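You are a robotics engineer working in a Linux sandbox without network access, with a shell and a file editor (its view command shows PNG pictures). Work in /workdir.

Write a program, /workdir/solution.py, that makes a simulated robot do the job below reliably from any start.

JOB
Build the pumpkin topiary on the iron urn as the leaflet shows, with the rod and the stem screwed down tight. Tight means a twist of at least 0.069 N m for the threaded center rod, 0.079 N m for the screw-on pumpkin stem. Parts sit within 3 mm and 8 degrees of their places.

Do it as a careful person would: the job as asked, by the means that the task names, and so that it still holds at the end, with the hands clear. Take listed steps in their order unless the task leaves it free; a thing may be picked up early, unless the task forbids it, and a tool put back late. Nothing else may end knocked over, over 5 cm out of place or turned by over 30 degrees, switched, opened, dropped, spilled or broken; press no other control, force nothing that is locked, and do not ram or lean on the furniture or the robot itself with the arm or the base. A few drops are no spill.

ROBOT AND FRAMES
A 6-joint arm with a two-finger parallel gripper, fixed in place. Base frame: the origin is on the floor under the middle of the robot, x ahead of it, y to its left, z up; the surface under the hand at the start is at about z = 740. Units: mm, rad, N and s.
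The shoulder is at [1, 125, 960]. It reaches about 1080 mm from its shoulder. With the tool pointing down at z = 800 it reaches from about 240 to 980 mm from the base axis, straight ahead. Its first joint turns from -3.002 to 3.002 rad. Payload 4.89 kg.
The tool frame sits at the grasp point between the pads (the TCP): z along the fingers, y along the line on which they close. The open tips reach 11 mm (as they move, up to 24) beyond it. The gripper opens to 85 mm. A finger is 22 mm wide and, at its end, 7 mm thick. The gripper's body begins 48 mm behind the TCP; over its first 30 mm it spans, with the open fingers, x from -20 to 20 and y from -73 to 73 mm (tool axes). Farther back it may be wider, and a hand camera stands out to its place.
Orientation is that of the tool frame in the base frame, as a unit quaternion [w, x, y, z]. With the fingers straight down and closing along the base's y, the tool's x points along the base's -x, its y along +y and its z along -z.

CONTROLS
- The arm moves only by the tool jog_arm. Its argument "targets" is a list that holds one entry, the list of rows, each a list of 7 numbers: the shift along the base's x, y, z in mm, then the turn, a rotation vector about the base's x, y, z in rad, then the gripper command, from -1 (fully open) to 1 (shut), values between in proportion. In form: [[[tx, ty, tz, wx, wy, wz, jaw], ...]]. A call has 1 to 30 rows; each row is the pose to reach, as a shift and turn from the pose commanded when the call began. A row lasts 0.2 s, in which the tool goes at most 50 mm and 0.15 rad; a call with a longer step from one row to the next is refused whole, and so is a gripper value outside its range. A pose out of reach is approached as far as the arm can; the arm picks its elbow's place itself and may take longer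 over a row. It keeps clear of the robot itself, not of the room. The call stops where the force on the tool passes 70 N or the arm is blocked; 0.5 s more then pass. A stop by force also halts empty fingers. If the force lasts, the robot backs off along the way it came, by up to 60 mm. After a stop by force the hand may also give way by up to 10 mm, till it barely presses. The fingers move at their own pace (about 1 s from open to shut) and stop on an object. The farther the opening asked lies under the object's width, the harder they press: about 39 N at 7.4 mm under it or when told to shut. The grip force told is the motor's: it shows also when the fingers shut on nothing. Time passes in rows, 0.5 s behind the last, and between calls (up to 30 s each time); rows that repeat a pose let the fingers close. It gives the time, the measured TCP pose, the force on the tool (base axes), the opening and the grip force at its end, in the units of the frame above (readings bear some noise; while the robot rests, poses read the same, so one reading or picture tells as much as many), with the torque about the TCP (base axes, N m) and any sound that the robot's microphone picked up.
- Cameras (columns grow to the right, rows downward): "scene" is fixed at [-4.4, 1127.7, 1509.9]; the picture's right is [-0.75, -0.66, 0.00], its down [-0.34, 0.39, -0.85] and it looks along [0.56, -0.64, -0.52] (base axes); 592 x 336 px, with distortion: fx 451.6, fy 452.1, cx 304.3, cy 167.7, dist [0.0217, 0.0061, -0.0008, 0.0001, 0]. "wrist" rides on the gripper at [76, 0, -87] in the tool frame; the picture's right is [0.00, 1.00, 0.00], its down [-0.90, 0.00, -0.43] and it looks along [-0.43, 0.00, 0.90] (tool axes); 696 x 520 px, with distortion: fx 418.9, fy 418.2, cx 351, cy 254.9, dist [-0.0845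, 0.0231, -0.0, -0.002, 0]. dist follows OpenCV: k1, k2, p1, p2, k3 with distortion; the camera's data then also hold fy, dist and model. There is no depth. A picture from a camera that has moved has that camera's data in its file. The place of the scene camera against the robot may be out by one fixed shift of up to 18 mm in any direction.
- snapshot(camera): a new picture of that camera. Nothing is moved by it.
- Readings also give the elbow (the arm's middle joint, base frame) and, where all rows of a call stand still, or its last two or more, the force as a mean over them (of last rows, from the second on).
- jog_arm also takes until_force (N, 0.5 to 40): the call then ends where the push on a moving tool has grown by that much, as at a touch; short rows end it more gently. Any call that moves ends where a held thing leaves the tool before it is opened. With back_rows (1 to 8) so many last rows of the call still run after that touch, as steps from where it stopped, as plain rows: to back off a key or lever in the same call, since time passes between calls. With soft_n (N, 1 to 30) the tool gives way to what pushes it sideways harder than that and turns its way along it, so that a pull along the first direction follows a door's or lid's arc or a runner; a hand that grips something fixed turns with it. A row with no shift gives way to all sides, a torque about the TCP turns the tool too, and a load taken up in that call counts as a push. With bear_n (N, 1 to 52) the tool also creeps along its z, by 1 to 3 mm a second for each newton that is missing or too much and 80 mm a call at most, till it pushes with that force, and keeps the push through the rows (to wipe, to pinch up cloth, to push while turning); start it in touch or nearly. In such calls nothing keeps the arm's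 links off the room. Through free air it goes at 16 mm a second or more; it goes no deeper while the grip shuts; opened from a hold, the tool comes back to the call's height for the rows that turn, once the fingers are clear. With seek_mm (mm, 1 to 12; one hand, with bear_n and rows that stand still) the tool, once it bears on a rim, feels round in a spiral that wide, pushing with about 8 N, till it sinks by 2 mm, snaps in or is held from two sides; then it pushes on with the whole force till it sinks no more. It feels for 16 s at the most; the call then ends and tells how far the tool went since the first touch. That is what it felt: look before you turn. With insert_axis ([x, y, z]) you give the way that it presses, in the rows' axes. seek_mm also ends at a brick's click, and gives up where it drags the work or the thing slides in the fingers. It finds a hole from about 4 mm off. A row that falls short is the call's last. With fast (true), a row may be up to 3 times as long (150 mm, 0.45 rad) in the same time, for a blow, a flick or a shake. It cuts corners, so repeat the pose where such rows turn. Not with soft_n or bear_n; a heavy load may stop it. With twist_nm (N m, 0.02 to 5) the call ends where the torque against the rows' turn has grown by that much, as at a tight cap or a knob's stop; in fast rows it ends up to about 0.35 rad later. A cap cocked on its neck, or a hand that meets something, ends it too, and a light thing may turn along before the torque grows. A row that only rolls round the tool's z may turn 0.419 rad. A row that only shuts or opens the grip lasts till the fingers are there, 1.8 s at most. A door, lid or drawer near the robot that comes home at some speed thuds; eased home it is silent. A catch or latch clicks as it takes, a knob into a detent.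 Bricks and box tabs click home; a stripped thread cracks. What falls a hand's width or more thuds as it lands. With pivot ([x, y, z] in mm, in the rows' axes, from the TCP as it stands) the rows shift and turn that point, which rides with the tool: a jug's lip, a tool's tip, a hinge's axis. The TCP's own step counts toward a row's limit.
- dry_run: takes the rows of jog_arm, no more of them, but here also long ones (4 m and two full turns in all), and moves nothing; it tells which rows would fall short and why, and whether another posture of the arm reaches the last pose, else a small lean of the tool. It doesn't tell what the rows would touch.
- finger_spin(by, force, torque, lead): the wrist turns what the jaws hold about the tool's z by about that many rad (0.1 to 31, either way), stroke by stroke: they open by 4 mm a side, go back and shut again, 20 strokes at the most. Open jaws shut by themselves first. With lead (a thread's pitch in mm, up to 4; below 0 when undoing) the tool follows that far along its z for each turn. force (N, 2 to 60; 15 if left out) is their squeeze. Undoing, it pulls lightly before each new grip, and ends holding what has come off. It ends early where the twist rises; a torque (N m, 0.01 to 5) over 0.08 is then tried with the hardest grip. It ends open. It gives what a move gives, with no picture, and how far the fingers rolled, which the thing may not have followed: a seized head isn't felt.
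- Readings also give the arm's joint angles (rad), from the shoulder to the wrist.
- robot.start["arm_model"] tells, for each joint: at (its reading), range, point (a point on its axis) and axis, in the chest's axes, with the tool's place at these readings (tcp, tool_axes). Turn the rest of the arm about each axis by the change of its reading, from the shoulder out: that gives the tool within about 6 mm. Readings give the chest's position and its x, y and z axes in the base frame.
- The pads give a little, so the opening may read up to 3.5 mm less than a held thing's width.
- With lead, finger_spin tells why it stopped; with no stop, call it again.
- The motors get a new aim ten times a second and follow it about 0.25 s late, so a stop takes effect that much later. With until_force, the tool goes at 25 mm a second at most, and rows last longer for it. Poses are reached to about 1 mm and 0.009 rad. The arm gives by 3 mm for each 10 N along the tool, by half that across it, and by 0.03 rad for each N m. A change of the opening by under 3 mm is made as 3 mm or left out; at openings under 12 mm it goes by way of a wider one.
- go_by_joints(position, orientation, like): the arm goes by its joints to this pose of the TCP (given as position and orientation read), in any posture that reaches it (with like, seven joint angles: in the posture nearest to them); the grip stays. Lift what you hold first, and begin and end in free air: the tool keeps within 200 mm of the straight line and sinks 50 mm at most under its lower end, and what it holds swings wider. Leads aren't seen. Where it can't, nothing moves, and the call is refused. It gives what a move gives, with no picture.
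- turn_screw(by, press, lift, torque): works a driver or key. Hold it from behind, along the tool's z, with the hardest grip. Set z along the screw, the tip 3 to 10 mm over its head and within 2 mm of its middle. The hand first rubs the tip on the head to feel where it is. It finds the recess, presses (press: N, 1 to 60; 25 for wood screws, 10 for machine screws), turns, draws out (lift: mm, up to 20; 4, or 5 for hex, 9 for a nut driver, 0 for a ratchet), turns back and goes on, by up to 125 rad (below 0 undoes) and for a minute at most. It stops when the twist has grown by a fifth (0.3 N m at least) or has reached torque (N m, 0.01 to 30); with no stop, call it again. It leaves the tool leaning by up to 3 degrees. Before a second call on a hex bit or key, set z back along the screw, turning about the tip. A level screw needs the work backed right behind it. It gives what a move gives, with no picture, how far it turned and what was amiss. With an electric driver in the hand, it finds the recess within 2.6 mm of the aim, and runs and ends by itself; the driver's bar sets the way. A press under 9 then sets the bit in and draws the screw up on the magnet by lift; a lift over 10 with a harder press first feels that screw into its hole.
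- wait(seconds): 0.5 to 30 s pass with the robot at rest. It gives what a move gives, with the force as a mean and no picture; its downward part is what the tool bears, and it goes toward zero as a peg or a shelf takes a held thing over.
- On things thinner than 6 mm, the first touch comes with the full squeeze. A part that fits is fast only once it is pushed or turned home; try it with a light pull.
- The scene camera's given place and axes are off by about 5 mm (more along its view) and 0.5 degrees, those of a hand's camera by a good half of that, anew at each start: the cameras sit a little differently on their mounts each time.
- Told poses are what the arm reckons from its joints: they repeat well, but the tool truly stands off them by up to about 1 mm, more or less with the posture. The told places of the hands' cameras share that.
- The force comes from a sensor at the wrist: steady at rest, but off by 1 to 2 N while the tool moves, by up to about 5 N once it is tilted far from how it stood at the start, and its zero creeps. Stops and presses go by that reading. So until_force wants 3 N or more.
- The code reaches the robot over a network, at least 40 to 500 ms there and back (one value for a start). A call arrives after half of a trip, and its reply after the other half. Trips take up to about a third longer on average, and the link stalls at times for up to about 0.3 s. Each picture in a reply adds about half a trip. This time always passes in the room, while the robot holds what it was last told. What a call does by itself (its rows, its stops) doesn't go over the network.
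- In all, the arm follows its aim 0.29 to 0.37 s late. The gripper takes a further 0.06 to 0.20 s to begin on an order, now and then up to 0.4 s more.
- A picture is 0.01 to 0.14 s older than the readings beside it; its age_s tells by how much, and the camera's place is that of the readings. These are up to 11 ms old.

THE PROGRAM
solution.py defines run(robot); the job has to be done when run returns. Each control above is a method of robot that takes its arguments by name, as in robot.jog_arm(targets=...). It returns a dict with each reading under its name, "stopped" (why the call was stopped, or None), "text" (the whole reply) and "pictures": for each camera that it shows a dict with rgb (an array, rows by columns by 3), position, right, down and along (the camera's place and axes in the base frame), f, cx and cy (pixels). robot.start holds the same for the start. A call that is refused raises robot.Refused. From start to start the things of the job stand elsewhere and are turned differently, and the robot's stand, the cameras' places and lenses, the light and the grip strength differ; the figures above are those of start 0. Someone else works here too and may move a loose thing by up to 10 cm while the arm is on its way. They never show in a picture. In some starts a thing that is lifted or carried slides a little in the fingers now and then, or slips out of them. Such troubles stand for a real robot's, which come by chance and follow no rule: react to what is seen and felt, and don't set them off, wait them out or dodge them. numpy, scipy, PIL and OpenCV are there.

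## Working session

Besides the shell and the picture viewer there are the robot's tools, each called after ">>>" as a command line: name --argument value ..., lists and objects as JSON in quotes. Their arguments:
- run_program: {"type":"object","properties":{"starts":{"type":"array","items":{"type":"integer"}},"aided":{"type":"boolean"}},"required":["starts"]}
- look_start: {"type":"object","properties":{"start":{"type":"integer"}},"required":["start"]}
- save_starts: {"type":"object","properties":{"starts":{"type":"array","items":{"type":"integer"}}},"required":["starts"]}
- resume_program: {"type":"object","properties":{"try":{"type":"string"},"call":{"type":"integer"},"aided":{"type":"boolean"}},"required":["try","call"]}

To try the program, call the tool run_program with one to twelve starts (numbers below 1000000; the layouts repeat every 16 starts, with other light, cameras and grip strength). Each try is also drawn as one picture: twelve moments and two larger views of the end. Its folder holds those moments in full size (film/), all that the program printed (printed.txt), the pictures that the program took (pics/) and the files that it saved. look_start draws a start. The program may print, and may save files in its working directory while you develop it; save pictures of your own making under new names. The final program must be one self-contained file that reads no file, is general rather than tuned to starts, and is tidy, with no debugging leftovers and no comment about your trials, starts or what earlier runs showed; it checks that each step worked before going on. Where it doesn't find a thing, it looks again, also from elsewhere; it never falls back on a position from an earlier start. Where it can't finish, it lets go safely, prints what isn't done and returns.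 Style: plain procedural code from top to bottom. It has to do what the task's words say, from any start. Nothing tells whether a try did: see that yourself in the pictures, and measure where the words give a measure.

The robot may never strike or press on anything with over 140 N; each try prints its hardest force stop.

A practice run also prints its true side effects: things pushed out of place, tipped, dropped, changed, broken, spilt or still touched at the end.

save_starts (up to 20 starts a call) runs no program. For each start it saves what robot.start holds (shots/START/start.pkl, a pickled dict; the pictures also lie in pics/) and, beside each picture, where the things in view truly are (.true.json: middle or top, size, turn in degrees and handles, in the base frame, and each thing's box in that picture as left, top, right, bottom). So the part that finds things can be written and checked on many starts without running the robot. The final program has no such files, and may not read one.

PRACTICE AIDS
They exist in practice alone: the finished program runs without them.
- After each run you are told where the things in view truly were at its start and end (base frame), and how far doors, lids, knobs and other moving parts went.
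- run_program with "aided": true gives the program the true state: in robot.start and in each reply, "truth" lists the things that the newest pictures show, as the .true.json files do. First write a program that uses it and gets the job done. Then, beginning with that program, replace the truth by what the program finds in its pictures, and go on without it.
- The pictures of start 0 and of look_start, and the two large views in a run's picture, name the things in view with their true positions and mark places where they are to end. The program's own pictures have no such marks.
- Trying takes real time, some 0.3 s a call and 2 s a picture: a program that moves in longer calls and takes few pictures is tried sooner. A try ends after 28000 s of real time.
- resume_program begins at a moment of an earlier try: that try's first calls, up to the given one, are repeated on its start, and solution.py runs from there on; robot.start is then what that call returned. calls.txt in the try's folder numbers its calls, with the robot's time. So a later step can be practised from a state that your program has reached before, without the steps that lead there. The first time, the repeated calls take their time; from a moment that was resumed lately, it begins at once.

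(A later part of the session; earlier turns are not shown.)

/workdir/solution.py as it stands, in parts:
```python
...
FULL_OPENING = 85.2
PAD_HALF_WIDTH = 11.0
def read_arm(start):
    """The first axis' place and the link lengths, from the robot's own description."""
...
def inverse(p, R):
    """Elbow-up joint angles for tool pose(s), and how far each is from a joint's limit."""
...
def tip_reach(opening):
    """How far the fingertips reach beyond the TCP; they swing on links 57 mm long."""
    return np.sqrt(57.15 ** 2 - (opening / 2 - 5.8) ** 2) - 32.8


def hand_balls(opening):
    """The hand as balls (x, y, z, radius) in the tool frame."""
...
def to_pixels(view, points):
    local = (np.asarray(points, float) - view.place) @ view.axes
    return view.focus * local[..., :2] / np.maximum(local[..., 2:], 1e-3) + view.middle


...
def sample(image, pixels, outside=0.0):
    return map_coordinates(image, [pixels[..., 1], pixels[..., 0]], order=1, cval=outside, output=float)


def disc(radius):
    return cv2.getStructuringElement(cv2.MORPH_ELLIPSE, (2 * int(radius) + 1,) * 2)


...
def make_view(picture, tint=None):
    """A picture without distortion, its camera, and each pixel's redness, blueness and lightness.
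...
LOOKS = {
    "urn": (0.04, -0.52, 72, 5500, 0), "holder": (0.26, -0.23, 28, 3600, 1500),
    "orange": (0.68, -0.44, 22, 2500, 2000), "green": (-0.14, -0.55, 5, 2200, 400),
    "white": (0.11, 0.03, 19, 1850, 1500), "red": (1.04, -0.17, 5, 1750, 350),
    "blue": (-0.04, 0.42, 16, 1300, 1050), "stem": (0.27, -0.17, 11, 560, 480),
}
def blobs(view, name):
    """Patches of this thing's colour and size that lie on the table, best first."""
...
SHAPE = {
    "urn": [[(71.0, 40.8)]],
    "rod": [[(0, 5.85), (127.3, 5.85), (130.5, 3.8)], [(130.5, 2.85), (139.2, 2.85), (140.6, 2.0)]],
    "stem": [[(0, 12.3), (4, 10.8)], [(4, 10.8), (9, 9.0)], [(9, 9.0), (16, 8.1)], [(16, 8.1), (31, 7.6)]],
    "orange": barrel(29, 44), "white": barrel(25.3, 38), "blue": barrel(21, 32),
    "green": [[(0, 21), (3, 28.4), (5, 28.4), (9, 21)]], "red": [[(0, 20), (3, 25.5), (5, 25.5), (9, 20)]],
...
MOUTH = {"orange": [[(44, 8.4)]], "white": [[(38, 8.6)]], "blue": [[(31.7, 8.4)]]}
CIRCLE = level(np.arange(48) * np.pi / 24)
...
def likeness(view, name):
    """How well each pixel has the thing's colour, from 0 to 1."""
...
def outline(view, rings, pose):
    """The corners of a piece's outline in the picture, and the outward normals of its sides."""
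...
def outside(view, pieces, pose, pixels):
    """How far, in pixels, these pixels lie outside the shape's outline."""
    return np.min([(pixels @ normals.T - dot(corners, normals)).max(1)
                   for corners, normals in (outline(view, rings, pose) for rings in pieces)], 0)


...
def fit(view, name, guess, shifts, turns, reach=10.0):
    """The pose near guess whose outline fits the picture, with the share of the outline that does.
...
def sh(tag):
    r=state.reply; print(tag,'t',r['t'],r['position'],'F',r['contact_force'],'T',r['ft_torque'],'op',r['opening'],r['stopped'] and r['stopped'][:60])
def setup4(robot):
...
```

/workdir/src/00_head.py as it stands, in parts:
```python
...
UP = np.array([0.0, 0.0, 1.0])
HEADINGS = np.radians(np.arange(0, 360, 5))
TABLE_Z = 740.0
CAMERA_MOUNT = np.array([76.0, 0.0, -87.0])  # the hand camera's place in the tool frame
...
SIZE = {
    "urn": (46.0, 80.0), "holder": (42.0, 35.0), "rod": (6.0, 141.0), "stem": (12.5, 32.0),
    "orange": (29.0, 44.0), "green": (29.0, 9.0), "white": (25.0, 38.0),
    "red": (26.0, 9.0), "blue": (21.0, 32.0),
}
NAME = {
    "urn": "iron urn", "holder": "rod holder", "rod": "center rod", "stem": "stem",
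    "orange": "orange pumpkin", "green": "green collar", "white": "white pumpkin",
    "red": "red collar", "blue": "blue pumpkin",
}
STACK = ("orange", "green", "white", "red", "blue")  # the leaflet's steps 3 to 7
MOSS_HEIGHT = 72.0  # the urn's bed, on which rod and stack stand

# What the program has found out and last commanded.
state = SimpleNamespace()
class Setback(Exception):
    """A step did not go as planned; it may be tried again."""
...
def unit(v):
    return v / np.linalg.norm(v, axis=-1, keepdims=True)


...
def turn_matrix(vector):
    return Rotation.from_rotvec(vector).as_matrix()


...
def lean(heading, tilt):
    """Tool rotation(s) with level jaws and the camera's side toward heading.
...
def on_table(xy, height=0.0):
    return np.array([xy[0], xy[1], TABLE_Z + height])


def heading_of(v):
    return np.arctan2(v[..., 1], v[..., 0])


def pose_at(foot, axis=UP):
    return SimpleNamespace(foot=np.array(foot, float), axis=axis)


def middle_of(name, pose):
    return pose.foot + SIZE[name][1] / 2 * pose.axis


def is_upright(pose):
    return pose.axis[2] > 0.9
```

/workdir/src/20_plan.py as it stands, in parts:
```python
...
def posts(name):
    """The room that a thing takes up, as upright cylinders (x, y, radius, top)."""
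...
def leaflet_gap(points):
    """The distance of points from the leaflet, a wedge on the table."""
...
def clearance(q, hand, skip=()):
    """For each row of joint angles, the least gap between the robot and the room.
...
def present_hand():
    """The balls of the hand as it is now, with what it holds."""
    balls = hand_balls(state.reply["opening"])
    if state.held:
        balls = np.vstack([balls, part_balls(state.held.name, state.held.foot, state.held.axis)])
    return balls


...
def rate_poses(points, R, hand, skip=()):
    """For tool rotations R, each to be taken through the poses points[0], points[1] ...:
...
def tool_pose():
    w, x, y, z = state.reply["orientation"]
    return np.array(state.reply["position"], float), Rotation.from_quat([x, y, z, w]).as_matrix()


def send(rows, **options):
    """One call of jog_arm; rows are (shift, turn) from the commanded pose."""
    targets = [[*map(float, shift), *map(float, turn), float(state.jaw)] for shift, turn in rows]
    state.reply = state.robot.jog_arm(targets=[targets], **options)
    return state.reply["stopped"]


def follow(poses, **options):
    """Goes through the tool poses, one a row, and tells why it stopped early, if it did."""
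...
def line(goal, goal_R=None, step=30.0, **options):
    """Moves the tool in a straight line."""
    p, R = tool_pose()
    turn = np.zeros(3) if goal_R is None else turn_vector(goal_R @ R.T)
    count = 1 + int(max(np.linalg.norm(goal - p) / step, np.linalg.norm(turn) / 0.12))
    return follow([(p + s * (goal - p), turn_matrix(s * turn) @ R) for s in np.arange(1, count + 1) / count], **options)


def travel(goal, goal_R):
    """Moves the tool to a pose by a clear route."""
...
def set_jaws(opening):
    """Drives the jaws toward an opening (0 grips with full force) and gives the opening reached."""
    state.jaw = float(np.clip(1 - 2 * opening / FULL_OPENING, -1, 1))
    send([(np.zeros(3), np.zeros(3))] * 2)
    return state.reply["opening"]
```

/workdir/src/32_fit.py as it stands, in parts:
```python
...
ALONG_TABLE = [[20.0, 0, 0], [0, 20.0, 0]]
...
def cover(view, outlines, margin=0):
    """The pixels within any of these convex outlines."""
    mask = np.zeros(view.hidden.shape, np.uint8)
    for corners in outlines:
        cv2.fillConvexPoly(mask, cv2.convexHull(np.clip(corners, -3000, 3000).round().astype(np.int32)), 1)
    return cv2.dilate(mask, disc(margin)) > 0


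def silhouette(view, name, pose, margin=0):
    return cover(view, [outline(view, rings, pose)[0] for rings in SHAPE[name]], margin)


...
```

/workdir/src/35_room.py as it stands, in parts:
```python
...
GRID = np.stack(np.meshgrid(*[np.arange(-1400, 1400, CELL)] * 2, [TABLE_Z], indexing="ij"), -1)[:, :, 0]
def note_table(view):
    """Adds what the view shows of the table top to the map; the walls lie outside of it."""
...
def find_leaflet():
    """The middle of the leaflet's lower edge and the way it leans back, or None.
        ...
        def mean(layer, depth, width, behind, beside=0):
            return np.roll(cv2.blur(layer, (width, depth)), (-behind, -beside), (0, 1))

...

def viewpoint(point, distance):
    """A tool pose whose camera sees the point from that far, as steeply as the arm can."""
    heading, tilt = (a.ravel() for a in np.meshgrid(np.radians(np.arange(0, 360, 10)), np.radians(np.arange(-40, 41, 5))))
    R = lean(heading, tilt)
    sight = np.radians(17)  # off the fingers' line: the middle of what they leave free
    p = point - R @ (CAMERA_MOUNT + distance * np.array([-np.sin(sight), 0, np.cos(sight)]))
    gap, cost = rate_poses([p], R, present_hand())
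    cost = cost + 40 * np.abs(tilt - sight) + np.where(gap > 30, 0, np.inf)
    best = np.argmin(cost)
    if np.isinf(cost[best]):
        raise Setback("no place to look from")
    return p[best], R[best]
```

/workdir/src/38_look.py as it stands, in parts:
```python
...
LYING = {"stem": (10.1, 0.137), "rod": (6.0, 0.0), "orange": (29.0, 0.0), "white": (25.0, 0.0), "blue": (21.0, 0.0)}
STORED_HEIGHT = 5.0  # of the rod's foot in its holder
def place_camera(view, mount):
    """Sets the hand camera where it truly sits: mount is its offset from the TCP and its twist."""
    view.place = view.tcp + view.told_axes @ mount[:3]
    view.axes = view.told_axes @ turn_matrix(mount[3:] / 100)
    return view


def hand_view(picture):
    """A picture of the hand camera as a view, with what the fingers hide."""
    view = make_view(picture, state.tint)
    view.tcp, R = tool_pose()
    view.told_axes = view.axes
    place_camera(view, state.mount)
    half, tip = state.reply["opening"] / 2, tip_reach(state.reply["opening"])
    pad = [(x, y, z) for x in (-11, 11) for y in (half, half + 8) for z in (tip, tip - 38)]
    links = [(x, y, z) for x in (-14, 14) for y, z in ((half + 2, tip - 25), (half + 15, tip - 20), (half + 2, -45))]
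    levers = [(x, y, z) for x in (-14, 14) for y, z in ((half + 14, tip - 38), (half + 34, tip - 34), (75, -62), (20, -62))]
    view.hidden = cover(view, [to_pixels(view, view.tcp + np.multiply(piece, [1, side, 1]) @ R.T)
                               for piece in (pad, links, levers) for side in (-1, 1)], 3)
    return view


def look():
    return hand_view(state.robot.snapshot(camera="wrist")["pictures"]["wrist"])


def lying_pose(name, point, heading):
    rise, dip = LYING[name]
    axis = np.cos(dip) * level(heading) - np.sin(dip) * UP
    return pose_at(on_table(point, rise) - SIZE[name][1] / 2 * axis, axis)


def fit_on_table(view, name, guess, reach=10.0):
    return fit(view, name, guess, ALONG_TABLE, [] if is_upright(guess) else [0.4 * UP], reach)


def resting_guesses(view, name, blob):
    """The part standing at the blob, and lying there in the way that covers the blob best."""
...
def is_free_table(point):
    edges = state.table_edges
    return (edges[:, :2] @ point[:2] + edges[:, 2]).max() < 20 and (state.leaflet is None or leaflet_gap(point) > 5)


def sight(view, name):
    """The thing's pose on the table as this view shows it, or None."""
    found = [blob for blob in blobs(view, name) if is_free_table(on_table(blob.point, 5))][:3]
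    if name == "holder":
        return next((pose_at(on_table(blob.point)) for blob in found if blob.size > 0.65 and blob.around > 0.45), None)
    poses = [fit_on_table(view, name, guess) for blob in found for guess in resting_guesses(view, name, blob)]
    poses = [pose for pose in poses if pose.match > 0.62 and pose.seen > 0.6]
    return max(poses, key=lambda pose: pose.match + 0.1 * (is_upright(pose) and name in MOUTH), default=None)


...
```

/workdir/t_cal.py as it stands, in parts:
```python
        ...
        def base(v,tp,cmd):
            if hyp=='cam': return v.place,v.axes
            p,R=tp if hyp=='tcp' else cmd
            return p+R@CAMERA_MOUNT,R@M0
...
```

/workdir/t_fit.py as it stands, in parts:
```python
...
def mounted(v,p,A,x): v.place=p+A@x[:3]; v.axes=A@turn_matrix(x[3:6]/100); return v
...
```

View /workdir/v/a.png

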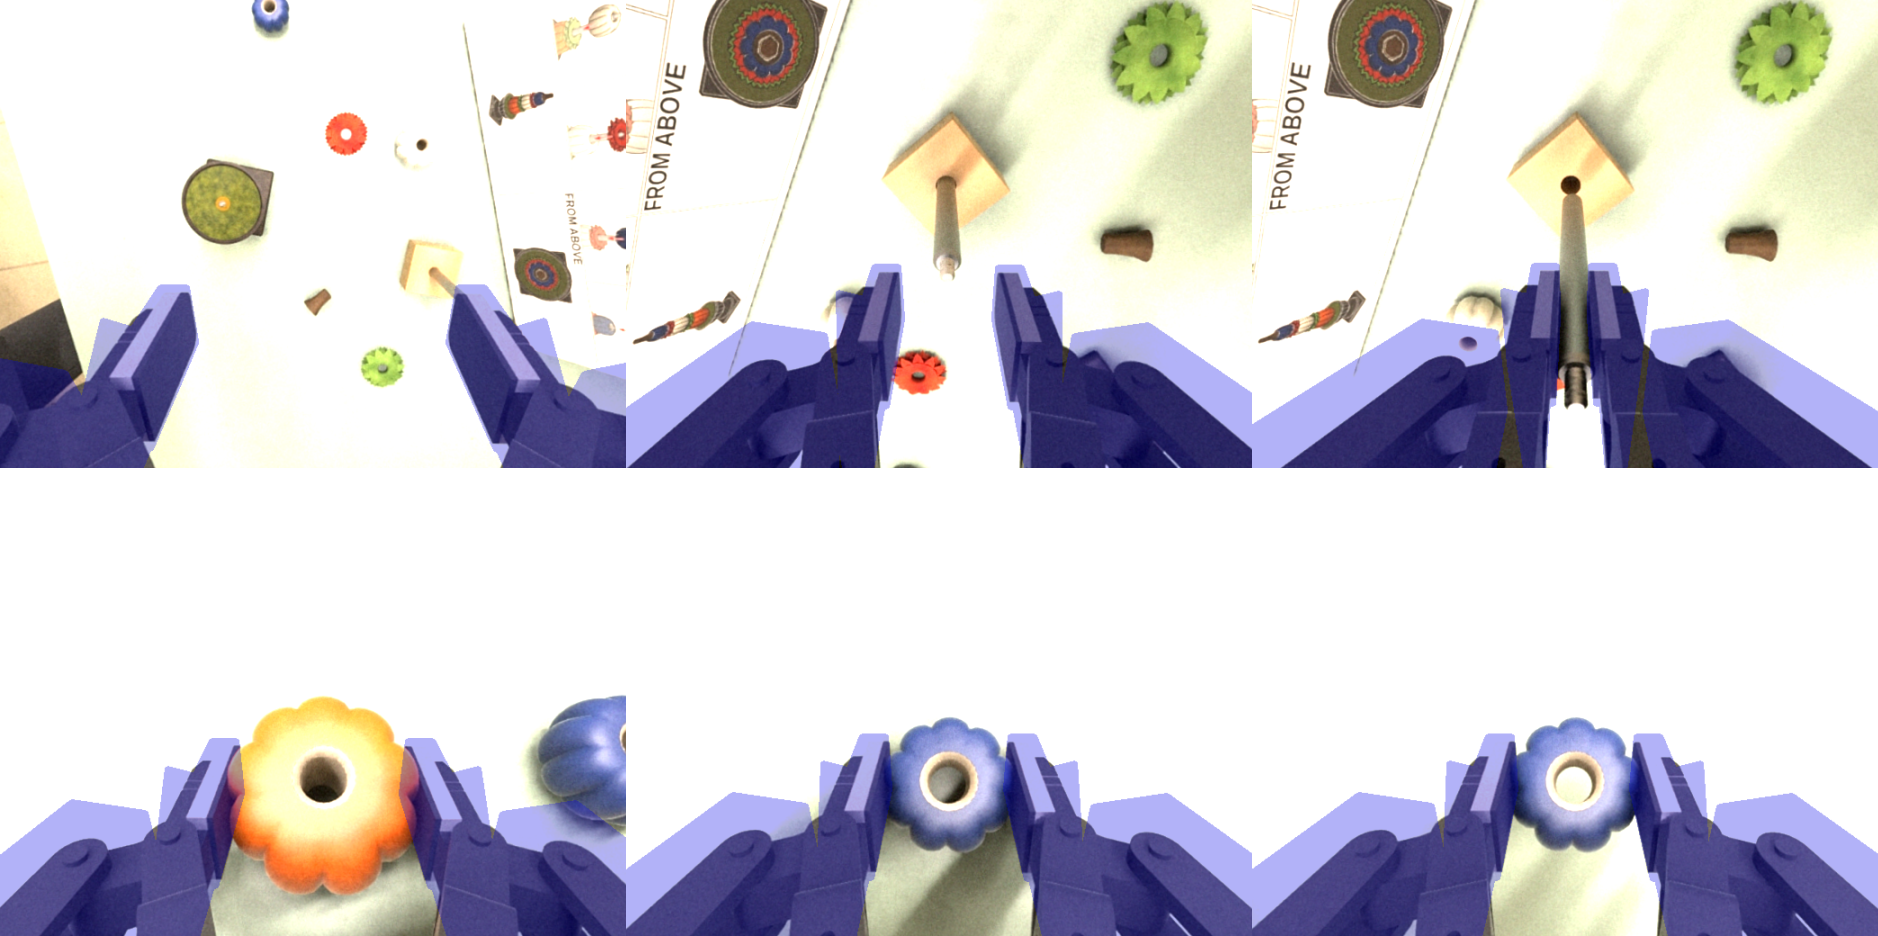

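```bash
cd /workdir && python3 - <<'EOF'
s=open('src/38_look.py').read()
s=s.replace("((half + 2, tip - 25), (half + 15, tip - 20), (half + 2, -45))]","((half + 2, tip - 25), (half + 13, tip - 23), (half + 2, -45))]")
s=s.replace("((half + 14, tip - 38), (half + 34, tip - 34), (75, -62), (20, -62))]","((half + 4, tip - 40), (half + 32, tip - 40), (72, -62), (half + 4, -62))]")
s=s.replace("for x in (-14, 14) for y, z in ((half + 2","for x in (-12, 12) for y, z in ((half + 2")
a=s.index('def sight(view')
s=s[:a]+'''def sight_stored_rod(view):
    """The rod's pose in its holder as this view shows it, or None."""
    holder = sight(view, "holder") or state.things.get("holder")
    if holder is None:
        return None
    starts = [holder.foot + STORED_HEIGHT * UP + shift for shift in (np.zeros(3), *(7 * CIRCLE[::12]))]
    pose = max((fit(view, "stored rod", pose_at(foot), ALONG_TABLE, reach=6) for foot in starts), key=lambda p: p.match)
    return pose if pose.match > 0.75 and pose.seen > 0.7 else None


def sight(view, name):
    """The thing's pose on the table as this view shows it, or None."""
    if name == "rod":
        return sight_stored_rod(view)
    found = [blob for blob in blobs(view, name) if is_free_table(on_table(blob.point, 5))][:3]
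    if name == "holder":
        return next((pose_at(on_table(blob.point)) for blob in found if blob.size > 0.65 and blob.around > 0.45), None)
    poses = [fit_on_table(view, name, guess) for blob in found for guess in resting_guesses(view, name, blob)]
    poses = [pose for pose in poses if pose.match > (0.72 if name == "stem" else 0.62) and pose.seen > 0.6]
    return max(poses, key=lambda pose: pose.match + 0.1 * (is_upright(pose) and name in MOUTH), default=None)


def seat_of(name):
    return state.things["urn"].foot + SEAT_HEIGHT[name] * UP


def note(name, pose):
    """Notes where a thing is; what is mounted goes with the urn, and the holder with the rod."""
    state.things[name] = pose
    if name == "urn":
        state.things.update({part: pose_at(seat_of(part)) for part in state.mounted})
    if name == "rod" and is_upright(pose):
        state.things["holder"] = pose_at(on_table(pose.foot))


def loose_things():
    busy = state.mounted + ([state.held.name] if state.held else [])
    return [name for name in ("urn", "holder", *PARTS) if name not in busy]


def note_things(view):
    """Notes the loose things that the view shows for the first time, or in a new place."""
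    for name in loose_things():
        pose, known = sight(view, name), state.things.get(name)
        if pose and (known is None or np.linalg.norm(middle_of(name, pose) - middle_of(name, known)) > 15):
            note(name, pose)


def shown(view):
    """The cells of the table that the view shows well."""
    blocked = view.hidden.copy()
    for name, thing in state.things.items():
        if name in ("urn", "holder") or name in state.mounted:
            radius, height = SIZE[name]
            blocked |= cover(view, [outline(view, [(0, radius), (height, radius)], thing)[0]])
    free = cv2.erode((~blocked).view(np.uint8), disc(14), borderValue=0)
    sights = GRID - view.place
    return (sample(free, to_pixels(view, GRID)) > 0.5) & (unit(sights)[..., 2] < -0.6) & (sights @ view.axes[:, 2] > 0)


def scene_hints():
    """Where the fixed camera sees the things, roughly."""
    view = make_view(state.robot.snapshot(camera="scene")["pictures"]["scene"])
    note_table(view)
    found = {name: [blob.point for blob in blobs(view, name) if is_free_table(on_table(blob.point, 5))] for name in LOOKS}
    return {name: on_table(points[0]) for name, points in found.items() if points}


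def search(names, near):
    """Looks over the table, outward from near, until these things and the leaflet are found."""
    unseen = np.ones(GRID.shape[:2], bool)
    in_reach = np.linalg.norm(GRID[..., :2] - state.arm.base[:2], axis=-1) < 1150
    for _ in range(24):
        missing = [name for name in names if name not in state.things]
        if not missing and state.leaflet is not None:
            return
        edges = state.table_edges
        table = in_reach & ((GRID[..., :2] @ edges[:, :2].T + edges[:, 2]).max(-1) < -10)
        if state.leaflet is not None:
            table &= leaflet_gap(GRID + 5 * UP) > 0
        if (unseen & table).sum() < 100:
            unseen[:] = True
        distance = np.linalg.norm(GRID - near, axis=-1)
        worth = cv2.blur((unseen & table) * np.exp(-distance / 200), (41, 41))
        point = GRID[np.unravel_index(np.argmax(worth), worth.shape)]
        unseen &= np.linalg.norm(GRID - point, axis=-1) > 70
        pose = viewpoint(point, 450)
        if pose is None:
            continue
        travel(*pose)
        view = look()
        if not state.held:
            note_table(view)
            state.leaflet = state.leaflet or find_leaflet()
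        note_things(view)
        unseen &= ~shown(view)
    missing = [NAME[name] for name in names if name not in state.things] + ["leaflet"] * (state.leaflet is None)
    if missing:
        raise Setback("not found: " + ", ".join(missing))


def survey():
    """Maps the table and finds the leaflet and all things."""
    hints = scene_hints()
    middle = np.median(list(hints.values()), 0) if hints else on_table(tool_pose()[0])
    search(list(SIZE), middle)


def calibrate():
    """Finds how the hand camera sits on its mount, from views of the moss from all sides."""
    def misses(values, views):
        moss = pose_at(values[6:])
        return [outside(place_camera(view, values[:6]), SHAPE["urn"], moss, view.edges) for view in views]

    for _ in range(3):
        views = []
        for turn, tilt, distance in ((60, 0, 180), (180, 0, 300), (180, 0, 180), (300, 0, 180), (300, 42, 200), (200, 30, 320)):
            moss = seat_of("rod")
            heading = heading_of(moss - state.arm.base) + np.radians(turn)
            pose = viewpoint(moss, distance, heading, np.radians(tilt), np.radians(29))
            if pose is None:
                continue
            travel(*pose)
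            view = look()
            urn = fit_on_table(view, "urn", state.things["urn"])
            if urn.match < 0.6:
                find_urn(view)
                break
            view.edges = urn.edges
            views.append(view)
        else:
            start = np.concatenate([state.mount, state.things["urn"].foot])
            likely = np.array([4, 4, 4, 0.7, 0.7, 0.7, 10, 10, 0.3])
            values = least_squares(lambda x: np.concatenate([*misses(x, views), 3 * (x - start) / likely]),
                                   start, loss="soft_l1", f_scale=0.7).x
            if len(views) > 3 and max(np.median(np.abs(miss)) for miss in misses(values, views)) < 1.0:
                state.mount = values[:6]
                note("urn", pose_at(on_table(values[6:])))
                return
    raise Setback("the hand camera's views don't agree")


def find_urn(view):
    """Measures the urn's place anew, looks for it if it has gone, and tells how far it has moved."""
    before = state.things["urn"]
    hidden = view.hidden
    for name in state.mounted:
        view.hidden = view.hidden | silhouette(view, name, state.things[name], 2)
    if state.held:
        view.hidden = view.hidden | silhouette(view, state.held.name, held_pose(), 5)
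    urn = fit_on_table(view, "urn", before, 6)
    view.hidden = hidden
    if urn.seen < 0.3:
        return 0.0
    if urn.match < 0.55:
        urn = sight(view, "urn")
    if urn is None:
        for name in ("urn", *state.mounted):
            del state.things[name]
        search(["urn"], before.foot)
        return np.inf
    note("urn", urn)
    return np.linalg.norm(urn.foot - before.foot)


'''
open('src/38_look.py','w').write(s)

s=open('src/35_room.py').read()
a=s.index('def viewpoint')
s=s[:a]+'''def viewpoint(point, distance, heading=None, tilt=np.radians(17), sight=np.radians(17)):
    """A tool pose, or None, whose camera sees the point from that far, sight off the fingers' line.

    Heading and tilt are wishes; where tilt equals sight, the camera is straight over the point.
    """
    headings, tilts = (a.ravel() for a in np.meshgrid(HEADINGS[::2], np.radians(np.arange(-42, 49, 6))))
    R = lean(headings, tilts)
    p = point - R @ (CAMERA_MOUNT + distance * np.array([-np.sin(sight), 0, np.cos(sight)]))
    gap, cost = rate_poses([p], R, present_hand())
    cost = cost + 40 * np.abs(tilts - tilt) + np.where(gap > 26, 0, np.inf)
    if heading is not None:
        cost += 40 * np.abs(np.sin((headings - heading) / 2))
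    best = np.argmin(cost)
    return (p[best], R[best]) if np.isfinite(cost[best]) else None


'''
open('src/35_room.py','w').write(s)

s=open('src/00_head.py').read()
s=s.replace('''MOSS_HEIGHT = 72.0  # the urn's bed, on which rod and stack stand
''','''PARTS = ("rod", *STACK, "stem")  # in the leaflet's order
# How high over the urn's foot each part's foot ends.
SEAT_HEIGHT = {"rod": 72.0, "orange": 72.0, "green": 116.0, "white": 125.0, "red": 163.0, "blue": 172.0, "stem": 204.0}
''')
open('src/00_head.py','w').write(s)

s=open('src/20_plan.py').read()
s=s.replace('''def send(rows''','''def held_pose(in_hand=None):
    """The pose of the held part in the base frame."""
    in_hand = in_hand or state.held
    p, R = tool_pose()
    return pose_at(p + R @ in_hand.foot, R @ in_hand.axis)


def send(rows''')
open('src/20_plan.py','w').write(s)
EOF
cat > src/50_handle.py <<'EOF'
# ---------------------------------------------------------------- gripping and carrying

# For each part: its width between the pads, how far from its foot it is held, and the least,
# best and greatest tilt of the hand when it goes onto the urn. The pumpkins and collars need
# a tilt, so that the rod passes the hand's body and camera.
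GRIP = {
    "rod": (12.0, 104.0, (-50, 0, 56)), "stem": (16.5, 26.5, (-52, 50, 57)),
    "orange": (58.0, 22.0, (49, 50, 58)), "green": (58.0, 4.5, (34, 41, 58)), "white": (50.0, 19.0, (34, 41, 58)),
    "red": (52.0, 4.5, (34, 41, 58)), "blue": (42.0, 16.0, (34, 41, 58)),
}
GRIP_TILTS = np.radians([-42, -35, -28, -20, -10, 0, 10, 20, 28, 35, 41, 46, 50, 57])
JAW_ROOM = 22.0  # how much wider than a part the jaws are as they go round it
LIFT = 60.0
HOVER = 12.0  # how far a part's foot stays over the tip that it is to go onto


def grip_place(name, pose, R):
    """Where the TCP goes to hold the part near the ends of the pads, clear of the table."""
    width, along = GRIP[name][:2]
    tip = tip_reach(width)
    p = pose.foot + along * pose.axis - R[..., 2] * (tip - 13)
    lowest = p[..., 2] + R[..., 2, 2] * tip - np.abs(R[..., 2, 0]) * PAD_HALF_WIDTH
    return p + np.maximum(TABLE_Z + 1.8 - lowest, 0)[..., None] * UP


def in_tool(pose, p, R):
    return pose_at((pose.foot - p) @ R, pose.axis @ R)


def upright_tilt(axis):
    """The hand's tilt at which a part with this axis in the tool frame stands upright."""
    return np.arctan2(axis[..., 0], -axis[..., 2])


def stand_up(in_hand, R):
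    """The tool rotation(s) next to R in which the held part stands upright."""
    return turn_matrix(np.cross(R @ in_hand.axis, UP)) @ R


def mounting_places(name, in_hand, R):
    """The TCP's places with the part on its seat, over the tip, and drawn back to see the urn."""
    tip = state.things["urn"].foot + UP * (SIZE["urn"][1] if name == "rod" else SEAT_HEIGHT["rod"] + SIZE["rod"][1])
    over = tip + HOVER * UP - R @ in_hand.foot
    return seat_of(name) - R @ in_hand.foot, over, over - 125 * R[..., 2] * [1, 1, 0] + 12 * UP


def free_turns(free):
    """For each heading, how far the hand can turn clockwise through free ones."""
    steps = np.cumprod([np.roll(free, k) for k in range(len(free))], 0).sum(0)
    return (steps - 1) * HEADINGS[1]


def choose_mounting(name, in_hand):
    """The best tool rotation for putting the part on the urn when it is held this way, or None."""
    least, _, greatest = np.radians(GRIP[name][2])
    tilt = upright_tilt(in_hand.axis)
    if not least - 0.06 < tilt < greatest + 0.06:
        return None
    R = stand_up(in_hand, lean(HEADINGS, tilt))
    below = [part for part in ("urn", *PARTS) if part != "rod" or name in ("rod", "stem")]
    gap, cost = rate_poses(mounting_places(name, in_hand, R), R, hand_balls(GRIP[name][0] + 10),
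                           [part for part in below if part in ("urn", name, *state.mounted)])
    free = gap > 5
    if name not in STACK:
        cost = cost - 10 * np.minimum(free_turns(free), FIRST_TURN)
    return R[np.argmax(np.where(free, np.minimum(gap, 25) - cost, -np.inf))] if free.any() else None


def choose_grip(name, pose, to_mount):
    """The best tool rotation for taking the part, or None; to_mount asks that it can be mounted so."""
    headings = HEADINGS if is_upright(pose) else heading_of(pose.axis) + np.array([0, np.pi])
    heading, tilt = (a.ravel() for a in np.meshgrid(headings, GRIP_TILTS))
    R = lean(heading, tilt)
    least, best, greatest = np.radians(GRIP[name][2])
    upright = upright_tilt(pose.axis @ R)
    if to_mount:
        R, tilt, upright = (a[(least < upright) & (upright < greatest)] for a in (R, tilt, upright))
    if not len(R):
        return None
    p = grip_place(name, pose, R)
    gap, cost = rate_poses([p, p + LIFT * UP], R, hand_balls(min(GRIP[name][0] + JAW_ROOM, FULL_OPENING)), [name])
    dislike = np.minimum(np.abs(upright - best), 0.5) if to_mount else 0.3 * np.abs(tilt) + (np.abs(upright) > 1.0)
    score = np.where(gap > 5, np.minimum(gap, 25) - cost - 30 * dislike, -np.inf)
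    while np.isfinite(score.max()):
        i = np.argmax(score)
        if not to_mount or choose_mounting(name, in_tool(pose, p[i], R[i])) is not None:
            return R[i]
        score[np.abs(upright - upright[i]) < 0.01] = -np.inf
    return None


def rise(height):
    """Goes straight up, as far as the arm reaches."""
    p, R = tool_pose()
    while height > 5 and inverse(p + height * UP, R)[1] < -0.05:
        height -= 10
    return line(p + height * UP)


def check_grip(name):
    if abs(state.reply["opening"] - GRIP[name][0]) > 5:
        raise Setback(f"the {NAME[name]} is not between the pads")


def take(name, R):
    """Grips the part with this tool rotation and lifts it; False if it wasn't where it had been seen."""
    planned = state.things[name]
    set_jaws(GRIP[name][0] + JAW_ROOM)
    travel(grip_place(name, planned, R) + LIFT * UP, R)
    view = look()
    note_things(view)
    pose = sight(view, name)
    if pose is None:
        del state.things[name]
        search([name], on_table(planned.foot))
        return False
    note(name, pose)
    if np.linalg.norm(pose.foot - planned.foot) > 6 or pose.axis @ planned.axis < 0.98:
        return False
    R = turn_matrix(UP * np.cross(planned.axis, pose.axis)[2]) @ R
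    p = grip_place(name, pose, R)
    line(p + (LIFT - 8) * UP, R)
    if line(p, R, step=5, until_force=6):
        raise Setback(f"the hand met something on its way down to the {NAME[name]}")
    set_jaws(0)
    check_grip(name)
    taken = in_tool(pose, *tool_pose())
    taken = pose_at(taken.foot * [1, 0, 1], unit(taken.axis * [1, 0, 1]))  # the jaws centre it
    state.held = SimpleNamespace(name=name, foot=taken.foot, axis=taken.axis, taken=taken)
    del state.things[name]
    if rise(LIFT):
        raise Setback(f"the {NAME[name]} did not come up")
    return True


def check_hold(view):
    """Measures how the part sits in the fingers now, and tells how far its foot has shifted."""
    held = state.held
    check_grip(held.name)
    p, R = tool_pose()
    shifts, turns = np.diag([3.0, 0.7, 3.0]) @ R.T, np.diag([0.015, 0.04, 0.015]) @ R.T
    pose = max((fit(view, held.name, held_pose(held.taken), shifts, turns, reach) for reach in (5, 14)),
               key=lambda pose: pose.match)
    if pose.match < 0.55:
        raise Setback(f"the {NAME[held.name]} sits askew in the fingers")
    now = in_tool(pose, p, R)
    shift = np.linalg.norm(now.foot - held.foot)
    held.foot, held.axis = now.foot, now.axis
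    return shift


def free_spots(name, near):
    """Places on the table with room round them, nearest first."""
    spots = GRID[::9, ::9].reshape(-1, 3)
    edges = state.table_edges
    radius = np.linalg.norm(spots[:, :2] - state.arm.base[:2], axis=1)
    room = np.minimum(-(spots[:, :2] @ edges[:, :2].T + edges[:, 2]).max(1) - 30, leaflet_gap(spots) - 30)
    for other in state.things:
        for x, y, post_radius, _ in posts(other):
            room = np.minimum(room, np.hypot(spots[:, 0] - x, spots[:, 1] - y) - post_radius)
    spots = spots[(room > max(SIZE[name][0], SIZE[name][1] / 2) + 45) & (radius > 380) & (radius < 800)]
    return spots[np.argsort(np.linalg.norm(spots - near, axis=1))]


def release(width):
    set_jaws(width + 14)
    state.held = None


def put_down():
    """Sets the held part on the table, upright if it can, where it can be taken for mounting."""
    held, name = state.held, state.held.name
    tilt = upright_tilt(held.axis)
    stands = name != "rod" and (-0.76 < tilt < 1.05 or name not in LYING)
    if not stands:
        tilt -= np.sign(tilt) * (np.pi / 2 + LYING[name][1])
    R = lean(HEADINGS[::3], tilt)
    if stands:
        R = stand_up(held, R)
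    spots = free_spots(name, on_table(tool_pose()[0]))
    for choosy, spot in [(True, spot) for spot in spots[:40]] + [(False, spot) for spot in spots]:
        poses = [pose_at(spot) if stands else lying_pose(name, spot, heading) for heading in heading_of(R @ held.axis)]
        p = np.array([pose.foot for pose in poses]) - R @ held.foot
        gap, cost = rate_poses([p, p + LIFT * UP], R, hand_balls(GRIP[name][0] + 14), [name])
        options = [i for i in np.argsort(cost) if gap[i] > 15][:1 if stands else None]
        best = next((i for i in options if not choosy or choose_grip(name, poses[i], True) is not None), None)
        if best is not None:
            break
    else:
        raise Setback(f"no room to put the {NAME[name]} down")
    travel(p[best] + LIFT * UP, R[best])
    if not line(p[best] + 14 * UP, R[best], step=5, until_force=5):
        line(p[best] - 8 * UP, R[best], step=1.5, until_force=3.5)
    release(GRIP[name][0])
    note(name, poses[best])
    rise(LIFT)


def fetch(name, to_hold=True):
    """Brings the part to where it can be taken for mounting, if it isn't there, and takes it so."""
    for _ in range(8):
        if name not in state.things:
            search([name], scene_hints().get(name, on_table(tool_pose()[0])))
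        R = choose_grip(name, state.things[name], True)
        if R is not None:
            if not to_hold or take(name, R):
                return
            continue
        R = choose_grip(name, state.things[name], False)
        if R is None:
            raise Setback(f"the {NAME[name]} is out of reach")
        if take(name, R):
            put_down()
    raise Setback(f"the {NAME[name]} could not be taken")


EOF
cat > src/60_build.py <<'EOF'
# ---------------------------------------------------------------- building

TIGHT = {"rod": 0.069, "stem": 0.079}
THREAD_LENGTH, PITCH = 6.0, 1.0
FIRST_TURN = 0.9  # made in the grip in which the part was set on its thread


def carry_over(name):
    """Carries the held part to just over the tip that it goes onto; gives the tool's rotation."""
    for _ in range(4):
        R = choose_mounting(name, state.held)
        if R is None:
            raise Setback(f"the {NAME[name]} can't be mounted in this grip")
        travel(mounting_places(name, state.held, R)[2], R)
        view = look()
        if max(check_hold(view), find_urn(view)) > 12:
            continue
        for _ in range(3):
            R = stand_up(state.held, R)
            if line(mounting_places(name, state.held, R)[1], R, step=6, until_force=6):
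                raise Setback("the hand met something over the urn")
            if check_hold(look()) < 1.0:
                break
        R = stand_up(state.held, R)
        line(mounting_places(name, state.held, R)[1], R)
        return R
    raise Setback("the urn keeps moving")


def is_on_rod(view, name):
    """Whether the view from above shows the part's colour all round the rod, at its height."""
    radius, height = SIZE[name]
    ring = seat_of(name) + height * UP + np.linspace(12, 0.75 * radius, 4)[:, None, None] * CIRCLE
    return np.mean(sample(likeness(view, name), to_pixels(view, ring)) > 0.5) > 0.6


def thread_on(name):
    """Lowers a pumpkin or collar down the rod onto its seat."""
    R = carry_over(name)
    seat, over, _ = mounting_places(name, state.held, R)
    if line(over - (HOVER + 20) * UP, R, step=2.5, until_force=5):
        line(over, R)
        raise Setback(f"the {NAME[name]} did not go onto the rod")
    if tool_pose()[0][2] < seat[2] + 12 or not line(seat + 8 * UP, R, step=5, until_force=6):
        line(seat - 6 * UP, R, step=1.5, until_force=4)
    release(GRIP[name][0])
    state.mounted.append(name)
    note(name, pose_at(seat_of(name)))
    line(over + 10 * UP, R)
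    view = look()
    find_urn(view)
    if not is_on_rod(view, name):
        state.mounted.remove(name)
        del state.things[name]
        raise Setback(f"the {NAME[name]} is not on the rod")


def arc(axis, angle, pitch=0.0, step=0.135):
    """Tool poses for a clockwise turn about an upright axis, from where the tool is."""
    p, R = tool_pose()
    angles = np.linspace(0, angle, 2 + int(abs(angle) / step))[1:]
    return [(axis + turn @ (p - axis) - pitch * a / (2 * np.pi) * UP, turn @ R)
            for a, turn in zip(angles, turn_matrix(np.outer(-angles, UP)))]


def set_on_thread(name):
    """Sets the rod or the stem on its stud, proves the hold by a light pull and starts the thread."""
    R = carry_over(name)
    over = mounting_places(name, state.held, R)[1]
    for offset in (np.zeros(3), *(2.8 * CIRCLE[::8] @ turn_matrix(heading_of(R[:, 0]) * UP).T)):
        line(over + offset - (HOVER - 4) * UP, R, step=2, until_force=5)
        line(over + offset - (HOVER + 9) * UP, R, step=1, until_force=4)
        pulled = line(tool_pose()[0] + 5 * UP, R, step=0.7, until_force=4)
        check_grip(name)
        if pulled:
            break
    else:
        line(over, R)
        raise Setback(f"the {NAME[name]} did not take the thread")
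    poses = arc(held_pose().foot, FIRST_TURN, PITCH)
    q, slack = inverse(*map(np.array, zip(*poses)))
    free = (slack > 0) & (clearance(q, hand_balls(GRIP[name][0]), ["urn", *state.mounted]) > 5)
    follow(poses[:np.cumprod(free).sum()])
    release(GRIP[name][0] + 4)
    state.mounted.append(name)
    note(name, pose_at(seat_of(name)))
    rise(45)


def choose_stroke(name, pose):
    """The heading and tilt in which to grip the part, and how far the hand can turn from there."""
    options = []
    for tilt in np.radians([0, -6, -12, -20, -30, 12, 30]):
        R = lean(HEADINGS, tilt)
        p, hand = grip_place(name, pose, R), hand_balls(GRIP[name][0] + 16)
        free = rate_poses([p, p - THREAD_LENGTH * UP], R, hand, ["urn", *state.mounted])[0] > 5
        turns = free_turns(free) * (rate_poses([p + 45 * UP], R, hand, ["urn", *state.mounted])[0] > 5)
        options.append((turns.max() - 4 * abs(tilt), HEADINGS[np.argmax(turns)], tilt, turns.max()))
    _, heading, tilt, sweep = max(options)
    if sweep < 0.5:
        raise Setback(f"no room to turn the {NAME[name]}")
    return heading, tilt, sweep


def twist():
    return state.reply["ft_torque"][2]


def creep(name, axis, room, at_rest):
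    """Turns on in small steps while the twist grows; gives the twists read after them."""
    twists = []
    while (len(twists) + 1) * 0.04 < min(room, 0.6):
        (to, _), = arc(axis, 0.04)
        send([(to - tool_pose()[0], -0.04 * UP)])
        twists.append(twist())
        recent = np.array(twists[-2:]) - at_rest
        if len(twists) > 1 and (recent.min() > 1.6 * TIGHT[name] or len(twists) > 3 and recent.max() < 0.03):
            break
    return twists


def screw_tight(name):
    """Screws the part down in strokes until its twist is well over what counts as tight."""
    width = GRIP[name][0] + 16
    set_jaws(width)
    for _ in range(3):
        raised = pose_at(seat_of(name) + (THREAD_LENGTH - PITCH * state.turned / (2 * np.pi)) * UP)
        heading, tilt, sweep = choose_stroke(name, raised)
        R = lean(heading, tilt)
        travel(grip_place(name, raised, R) + 45 * UP, R)
        if find_urn(look()) < 6:
            break
    axis = seat_of(name)

    def stroke_pose(angle):
        left = np.clip(THREAD_LENGTH - PITCH * state.turned / (2 * np.pi), 0, None)
        R = lean(heading - angle, tilt)
        return grip_place(name, pose_at(axis + left * UP), R), R

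    def turn_to(angle, step, **options):
        angles = np.linspace(turn_made(), angle, 2 + int(abs(angle - turn_made()) / step))[1:]
        return follow([stroke_pose(a) for a in angles], **options)

    def turn_made():
        return (heading - heading_of(np.cross(tool_pose()[1][:, 1], -UP)) + 0.2) % (2 * np.pi) - 0.2

    if line(*stroke_pose(0), step=5, until_force=6):
        raise Setback(f"the hand met something on its way down to the {NAME[name]}")
    snug, full_turn = 0, 2 * np.pi * THREAD_LENGTH / PITCH
    while state.turned < 2 * full_turn and snug < 4:
        if turn_made() > sweep - 0.3:
            turn_to(0, 0.135)
        at_rest, begun = twist(), turn_made()
        set_jaws(0)
        check_grip(name)
        near_end = state.turned + sweep - begun > full_turn - 1.5
        twists = []
        if snug or turn_to(sweep, 0.09 if near_end else 0.135, twist_nm=0.06):
            twists = creep(name, axis, sweep - turn_made(), at_rest)
        state.turned += turn_made() - begun
        set_jaws(width)
        reached = min(twists[-2:], default=0) - twist() if len(twists) > 1 else 0
        if reached > 1.35 * TIGHT[name]:
            rise(45)
            return
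        snug += reached > 0.05
    raise Setback(f"the {NAME[name]} does not get tight")


def mount(name):
    if name not in state.mounted:
        if not state.held:
            fetch(name)
        if name in STACK:
            thread_on(name)
        else:
            set_on_thread(name)
            state.turned = FIRST_TURN
    if name not in STACK:
        screw_tight(name)


def clear_the_way(name):
    """Moves the part now, should it be out of reach once the parts before it are mounted."""
    if name not in state.things:
        search([name], scene_hints().get(name, on_table(tool_pose()[0])))
    if choose_grip(name, state.things[name], True) is None:
        fetch(name, to_hold=False)


def recover():
    """After a setback: frees the hand of what it doesn't hold well, and draws back."""
    state.reply = state.robot.wait(seconds=1.5)
    if state.held and state.reply["opening"] < GRIP[state.held.name][0] - 5:
        state.held = None
    if state.held:
        rise(30)
        put_down()
    else:
        set_jaws(state.reply["opening"] + 16)
        rise(LIFT)


def persist(step, *arguments):
    """Does a step, and tries it again after setbacks."""
    for _ in range(8):
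        try:
            return step(*arguments)
        except Setback as setback:
            print(f"setback: {setback}")
        try:
            recover()
        except Setback as setback:
            print(f"setback: {setback}")
    raise Setback("giving up")


def begin(robot):
    picture = robot.start["pictures"]["wrist"]
    state.robot, state.reply, state.arm = robot, robot.start, read_arm(robot.start)
    state.jaw, state.held, state.leaflet, state.tint = -1.0, None, None, None
    state.things, state.mounted = {}, []
    state.table_map, state.paper_map = np.zeros((2, *GRID.shape[:2]), bool)
    view = make_view(picture)
    state.mount = np.concatenate([(view.place - tool_pose()[0]) @ view.axes, np.zeros(3)])


def run(robot):
    begin(robot)
    done = []
    try:
        persist(survey)
        persist(calibrate)
        for name in PARTS[1:]:
            persist(clear_the_way, name)
        for name in PARTS:
            persist(mount, name)
            done.append(name)
    except Setback:
        print("not done:", ", ".join(NAME[name] for name in PARTS if name not in done))
    rise(100)
EOF
cat > x_log.py <<'EOF'


# ================= development only
import pickle, traceback
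LOG=[]
KEY={'urn':'cast','holder':'holder','rod':'threaded','orange':'orange','green':'green','white':'white','red':'red leaf','blue':'blue','stem':'stem'}
np.set_printoptions(precision=2,suppress=True,linewidth=200)
class Spy:
    def __init__(s,r): s.r=r; s.start=r.start; s.Refused=r.Refused; s.n=0; s.truth=None
    def __getattr__(s,name):
        f=getattr(s.r,name)
        def g(**k):
            r=f(**k); s.n+=1; s.truth=r.get('truth')
            e={a:b for a,b in r.items() if a not in('pictures','text')}; e['call']=name; e['n']=s.n; e['opts']={a:b for a,b in k.items() if a!='targets'}
            if name=='snapshot':
                e['pic']={c:{a:b for a,b in p.items() if a!='rgb'} for c,p in r['pictures'].items()}
                e['state']=pickle.dumps({a:b for a,b in vars(state).items() if a not in('robot','table_map','paper_map','reply')})
                e['reply']={a:b for a,b in state.reply.items() if a not in('pictures','text','truth')}
                e['stack']=[x.name for x in traceback.extract_stack()[-5:-1]]
            elif r.get('stopped'): print('      [%d] t%.0f'%(s.n,r['t']),r['stopped'][:110],r['position'],'F',r['contact_force'],'T',r['ft_torque'][2])
            if r.get('sound') or 'sound' in r.get('text',''): print('      [%d] SOUND'%s.n,[l for l in r['text'].split('\n') if 'sound' in l])
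            LOG.append(e); return r
        return g
def tru(name):
    for t in state.robot.truth or []:
        if KEY[name] in t['name']: return t
def vs(name,pose):
    t=tru(name)
    return '' if not t or pose is None else 'err %s tilt %s'%(middle_of(name,pose)-t['centre'],t['tilt'])
def wrap(fname,post):
    f=globals()[fname]
    def g(*a,**k):
        try: r=f(*a,**k)
        except Exception as e:
            print('  [%d] %s raised %r'%(state.robot.n,fname,e)); raise
        print('  [%d] t%.0f %s'%(state.robot.n,state.reply['t'],fname),post(r,*a)); return r
    globals()[fname]=g
def hd(R): return 'None' if R is None else 'h%.0f t%.0f'%(np.degrees(heading_of(np.cross(R[:,1],-UP))),np.degrees(np.arctan2(R[2,0],-R[2,2])))
wrap('survey',lambda r:{n:p.foot.round().tolist() for n,p in state.things.items()}|{'leaflet':state.leaflet})
wrap('search',lambda r,names,near:(names,near))
wrap('calibrate',lambda r:(state.mount,state.things['urn'].foot,vs('urn',state.things['urn'])))
wrap('take',lambda r,n,R:(n,r,hd(R),state.reply['opening'],state.held and (state.held.foot,state.held.axis)))
wrap('check_hold',lambda r,v:(round(r,1),state.held.foot-state.held.taken.foot,state.held.axis,vs(state.held.name,held_pose())))
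wrap('find_urn',lambda r,v:(round(r,1),state.things['urn'].foot,vs('urn',state.things['urn'])))
wrap('put_down',lambda r:hd(tool_pose()[1]))
wrap('carry_over',lambda r,n:(n,hd(r)))
wrap('release',lambda r,w:(state.reply['position'],))
wrap('choose_stroke',lambda r,n,p:np.degrees(r))
wrap('creep',lambda r,n,ax,room,rest:(round(state.turned,2),rest,r))
wrap('mount',lambda r,n:(n,getattr(state,'turned',0),'=========='))
_rel=release
def release(w):
    if state.held and 'urn' in state.things: print('     foot over seat',held_pose().foot-seat_of(state.held.name))
    _rel(w)
_run=run
def run(robot):
    try: _run(Spy(robot))
    except Exception: print(traceback.format_exc())
    finally: pickle.dump(LOG,open('log.pkl','wb'))
EOF
cat > mk.sh <<'EOF'
#!/bin/bash
cd /workdir; cat src/*.py > solution.py; [ "$1" = final ] || cat x_log.py >> solution.py; python3 -m pyflakes solution.py 2>/dev/null | head; python3 -c "import solution"
EOF
chmod +x mk.sh; ./mk.sh
```

```text
(no output)
```

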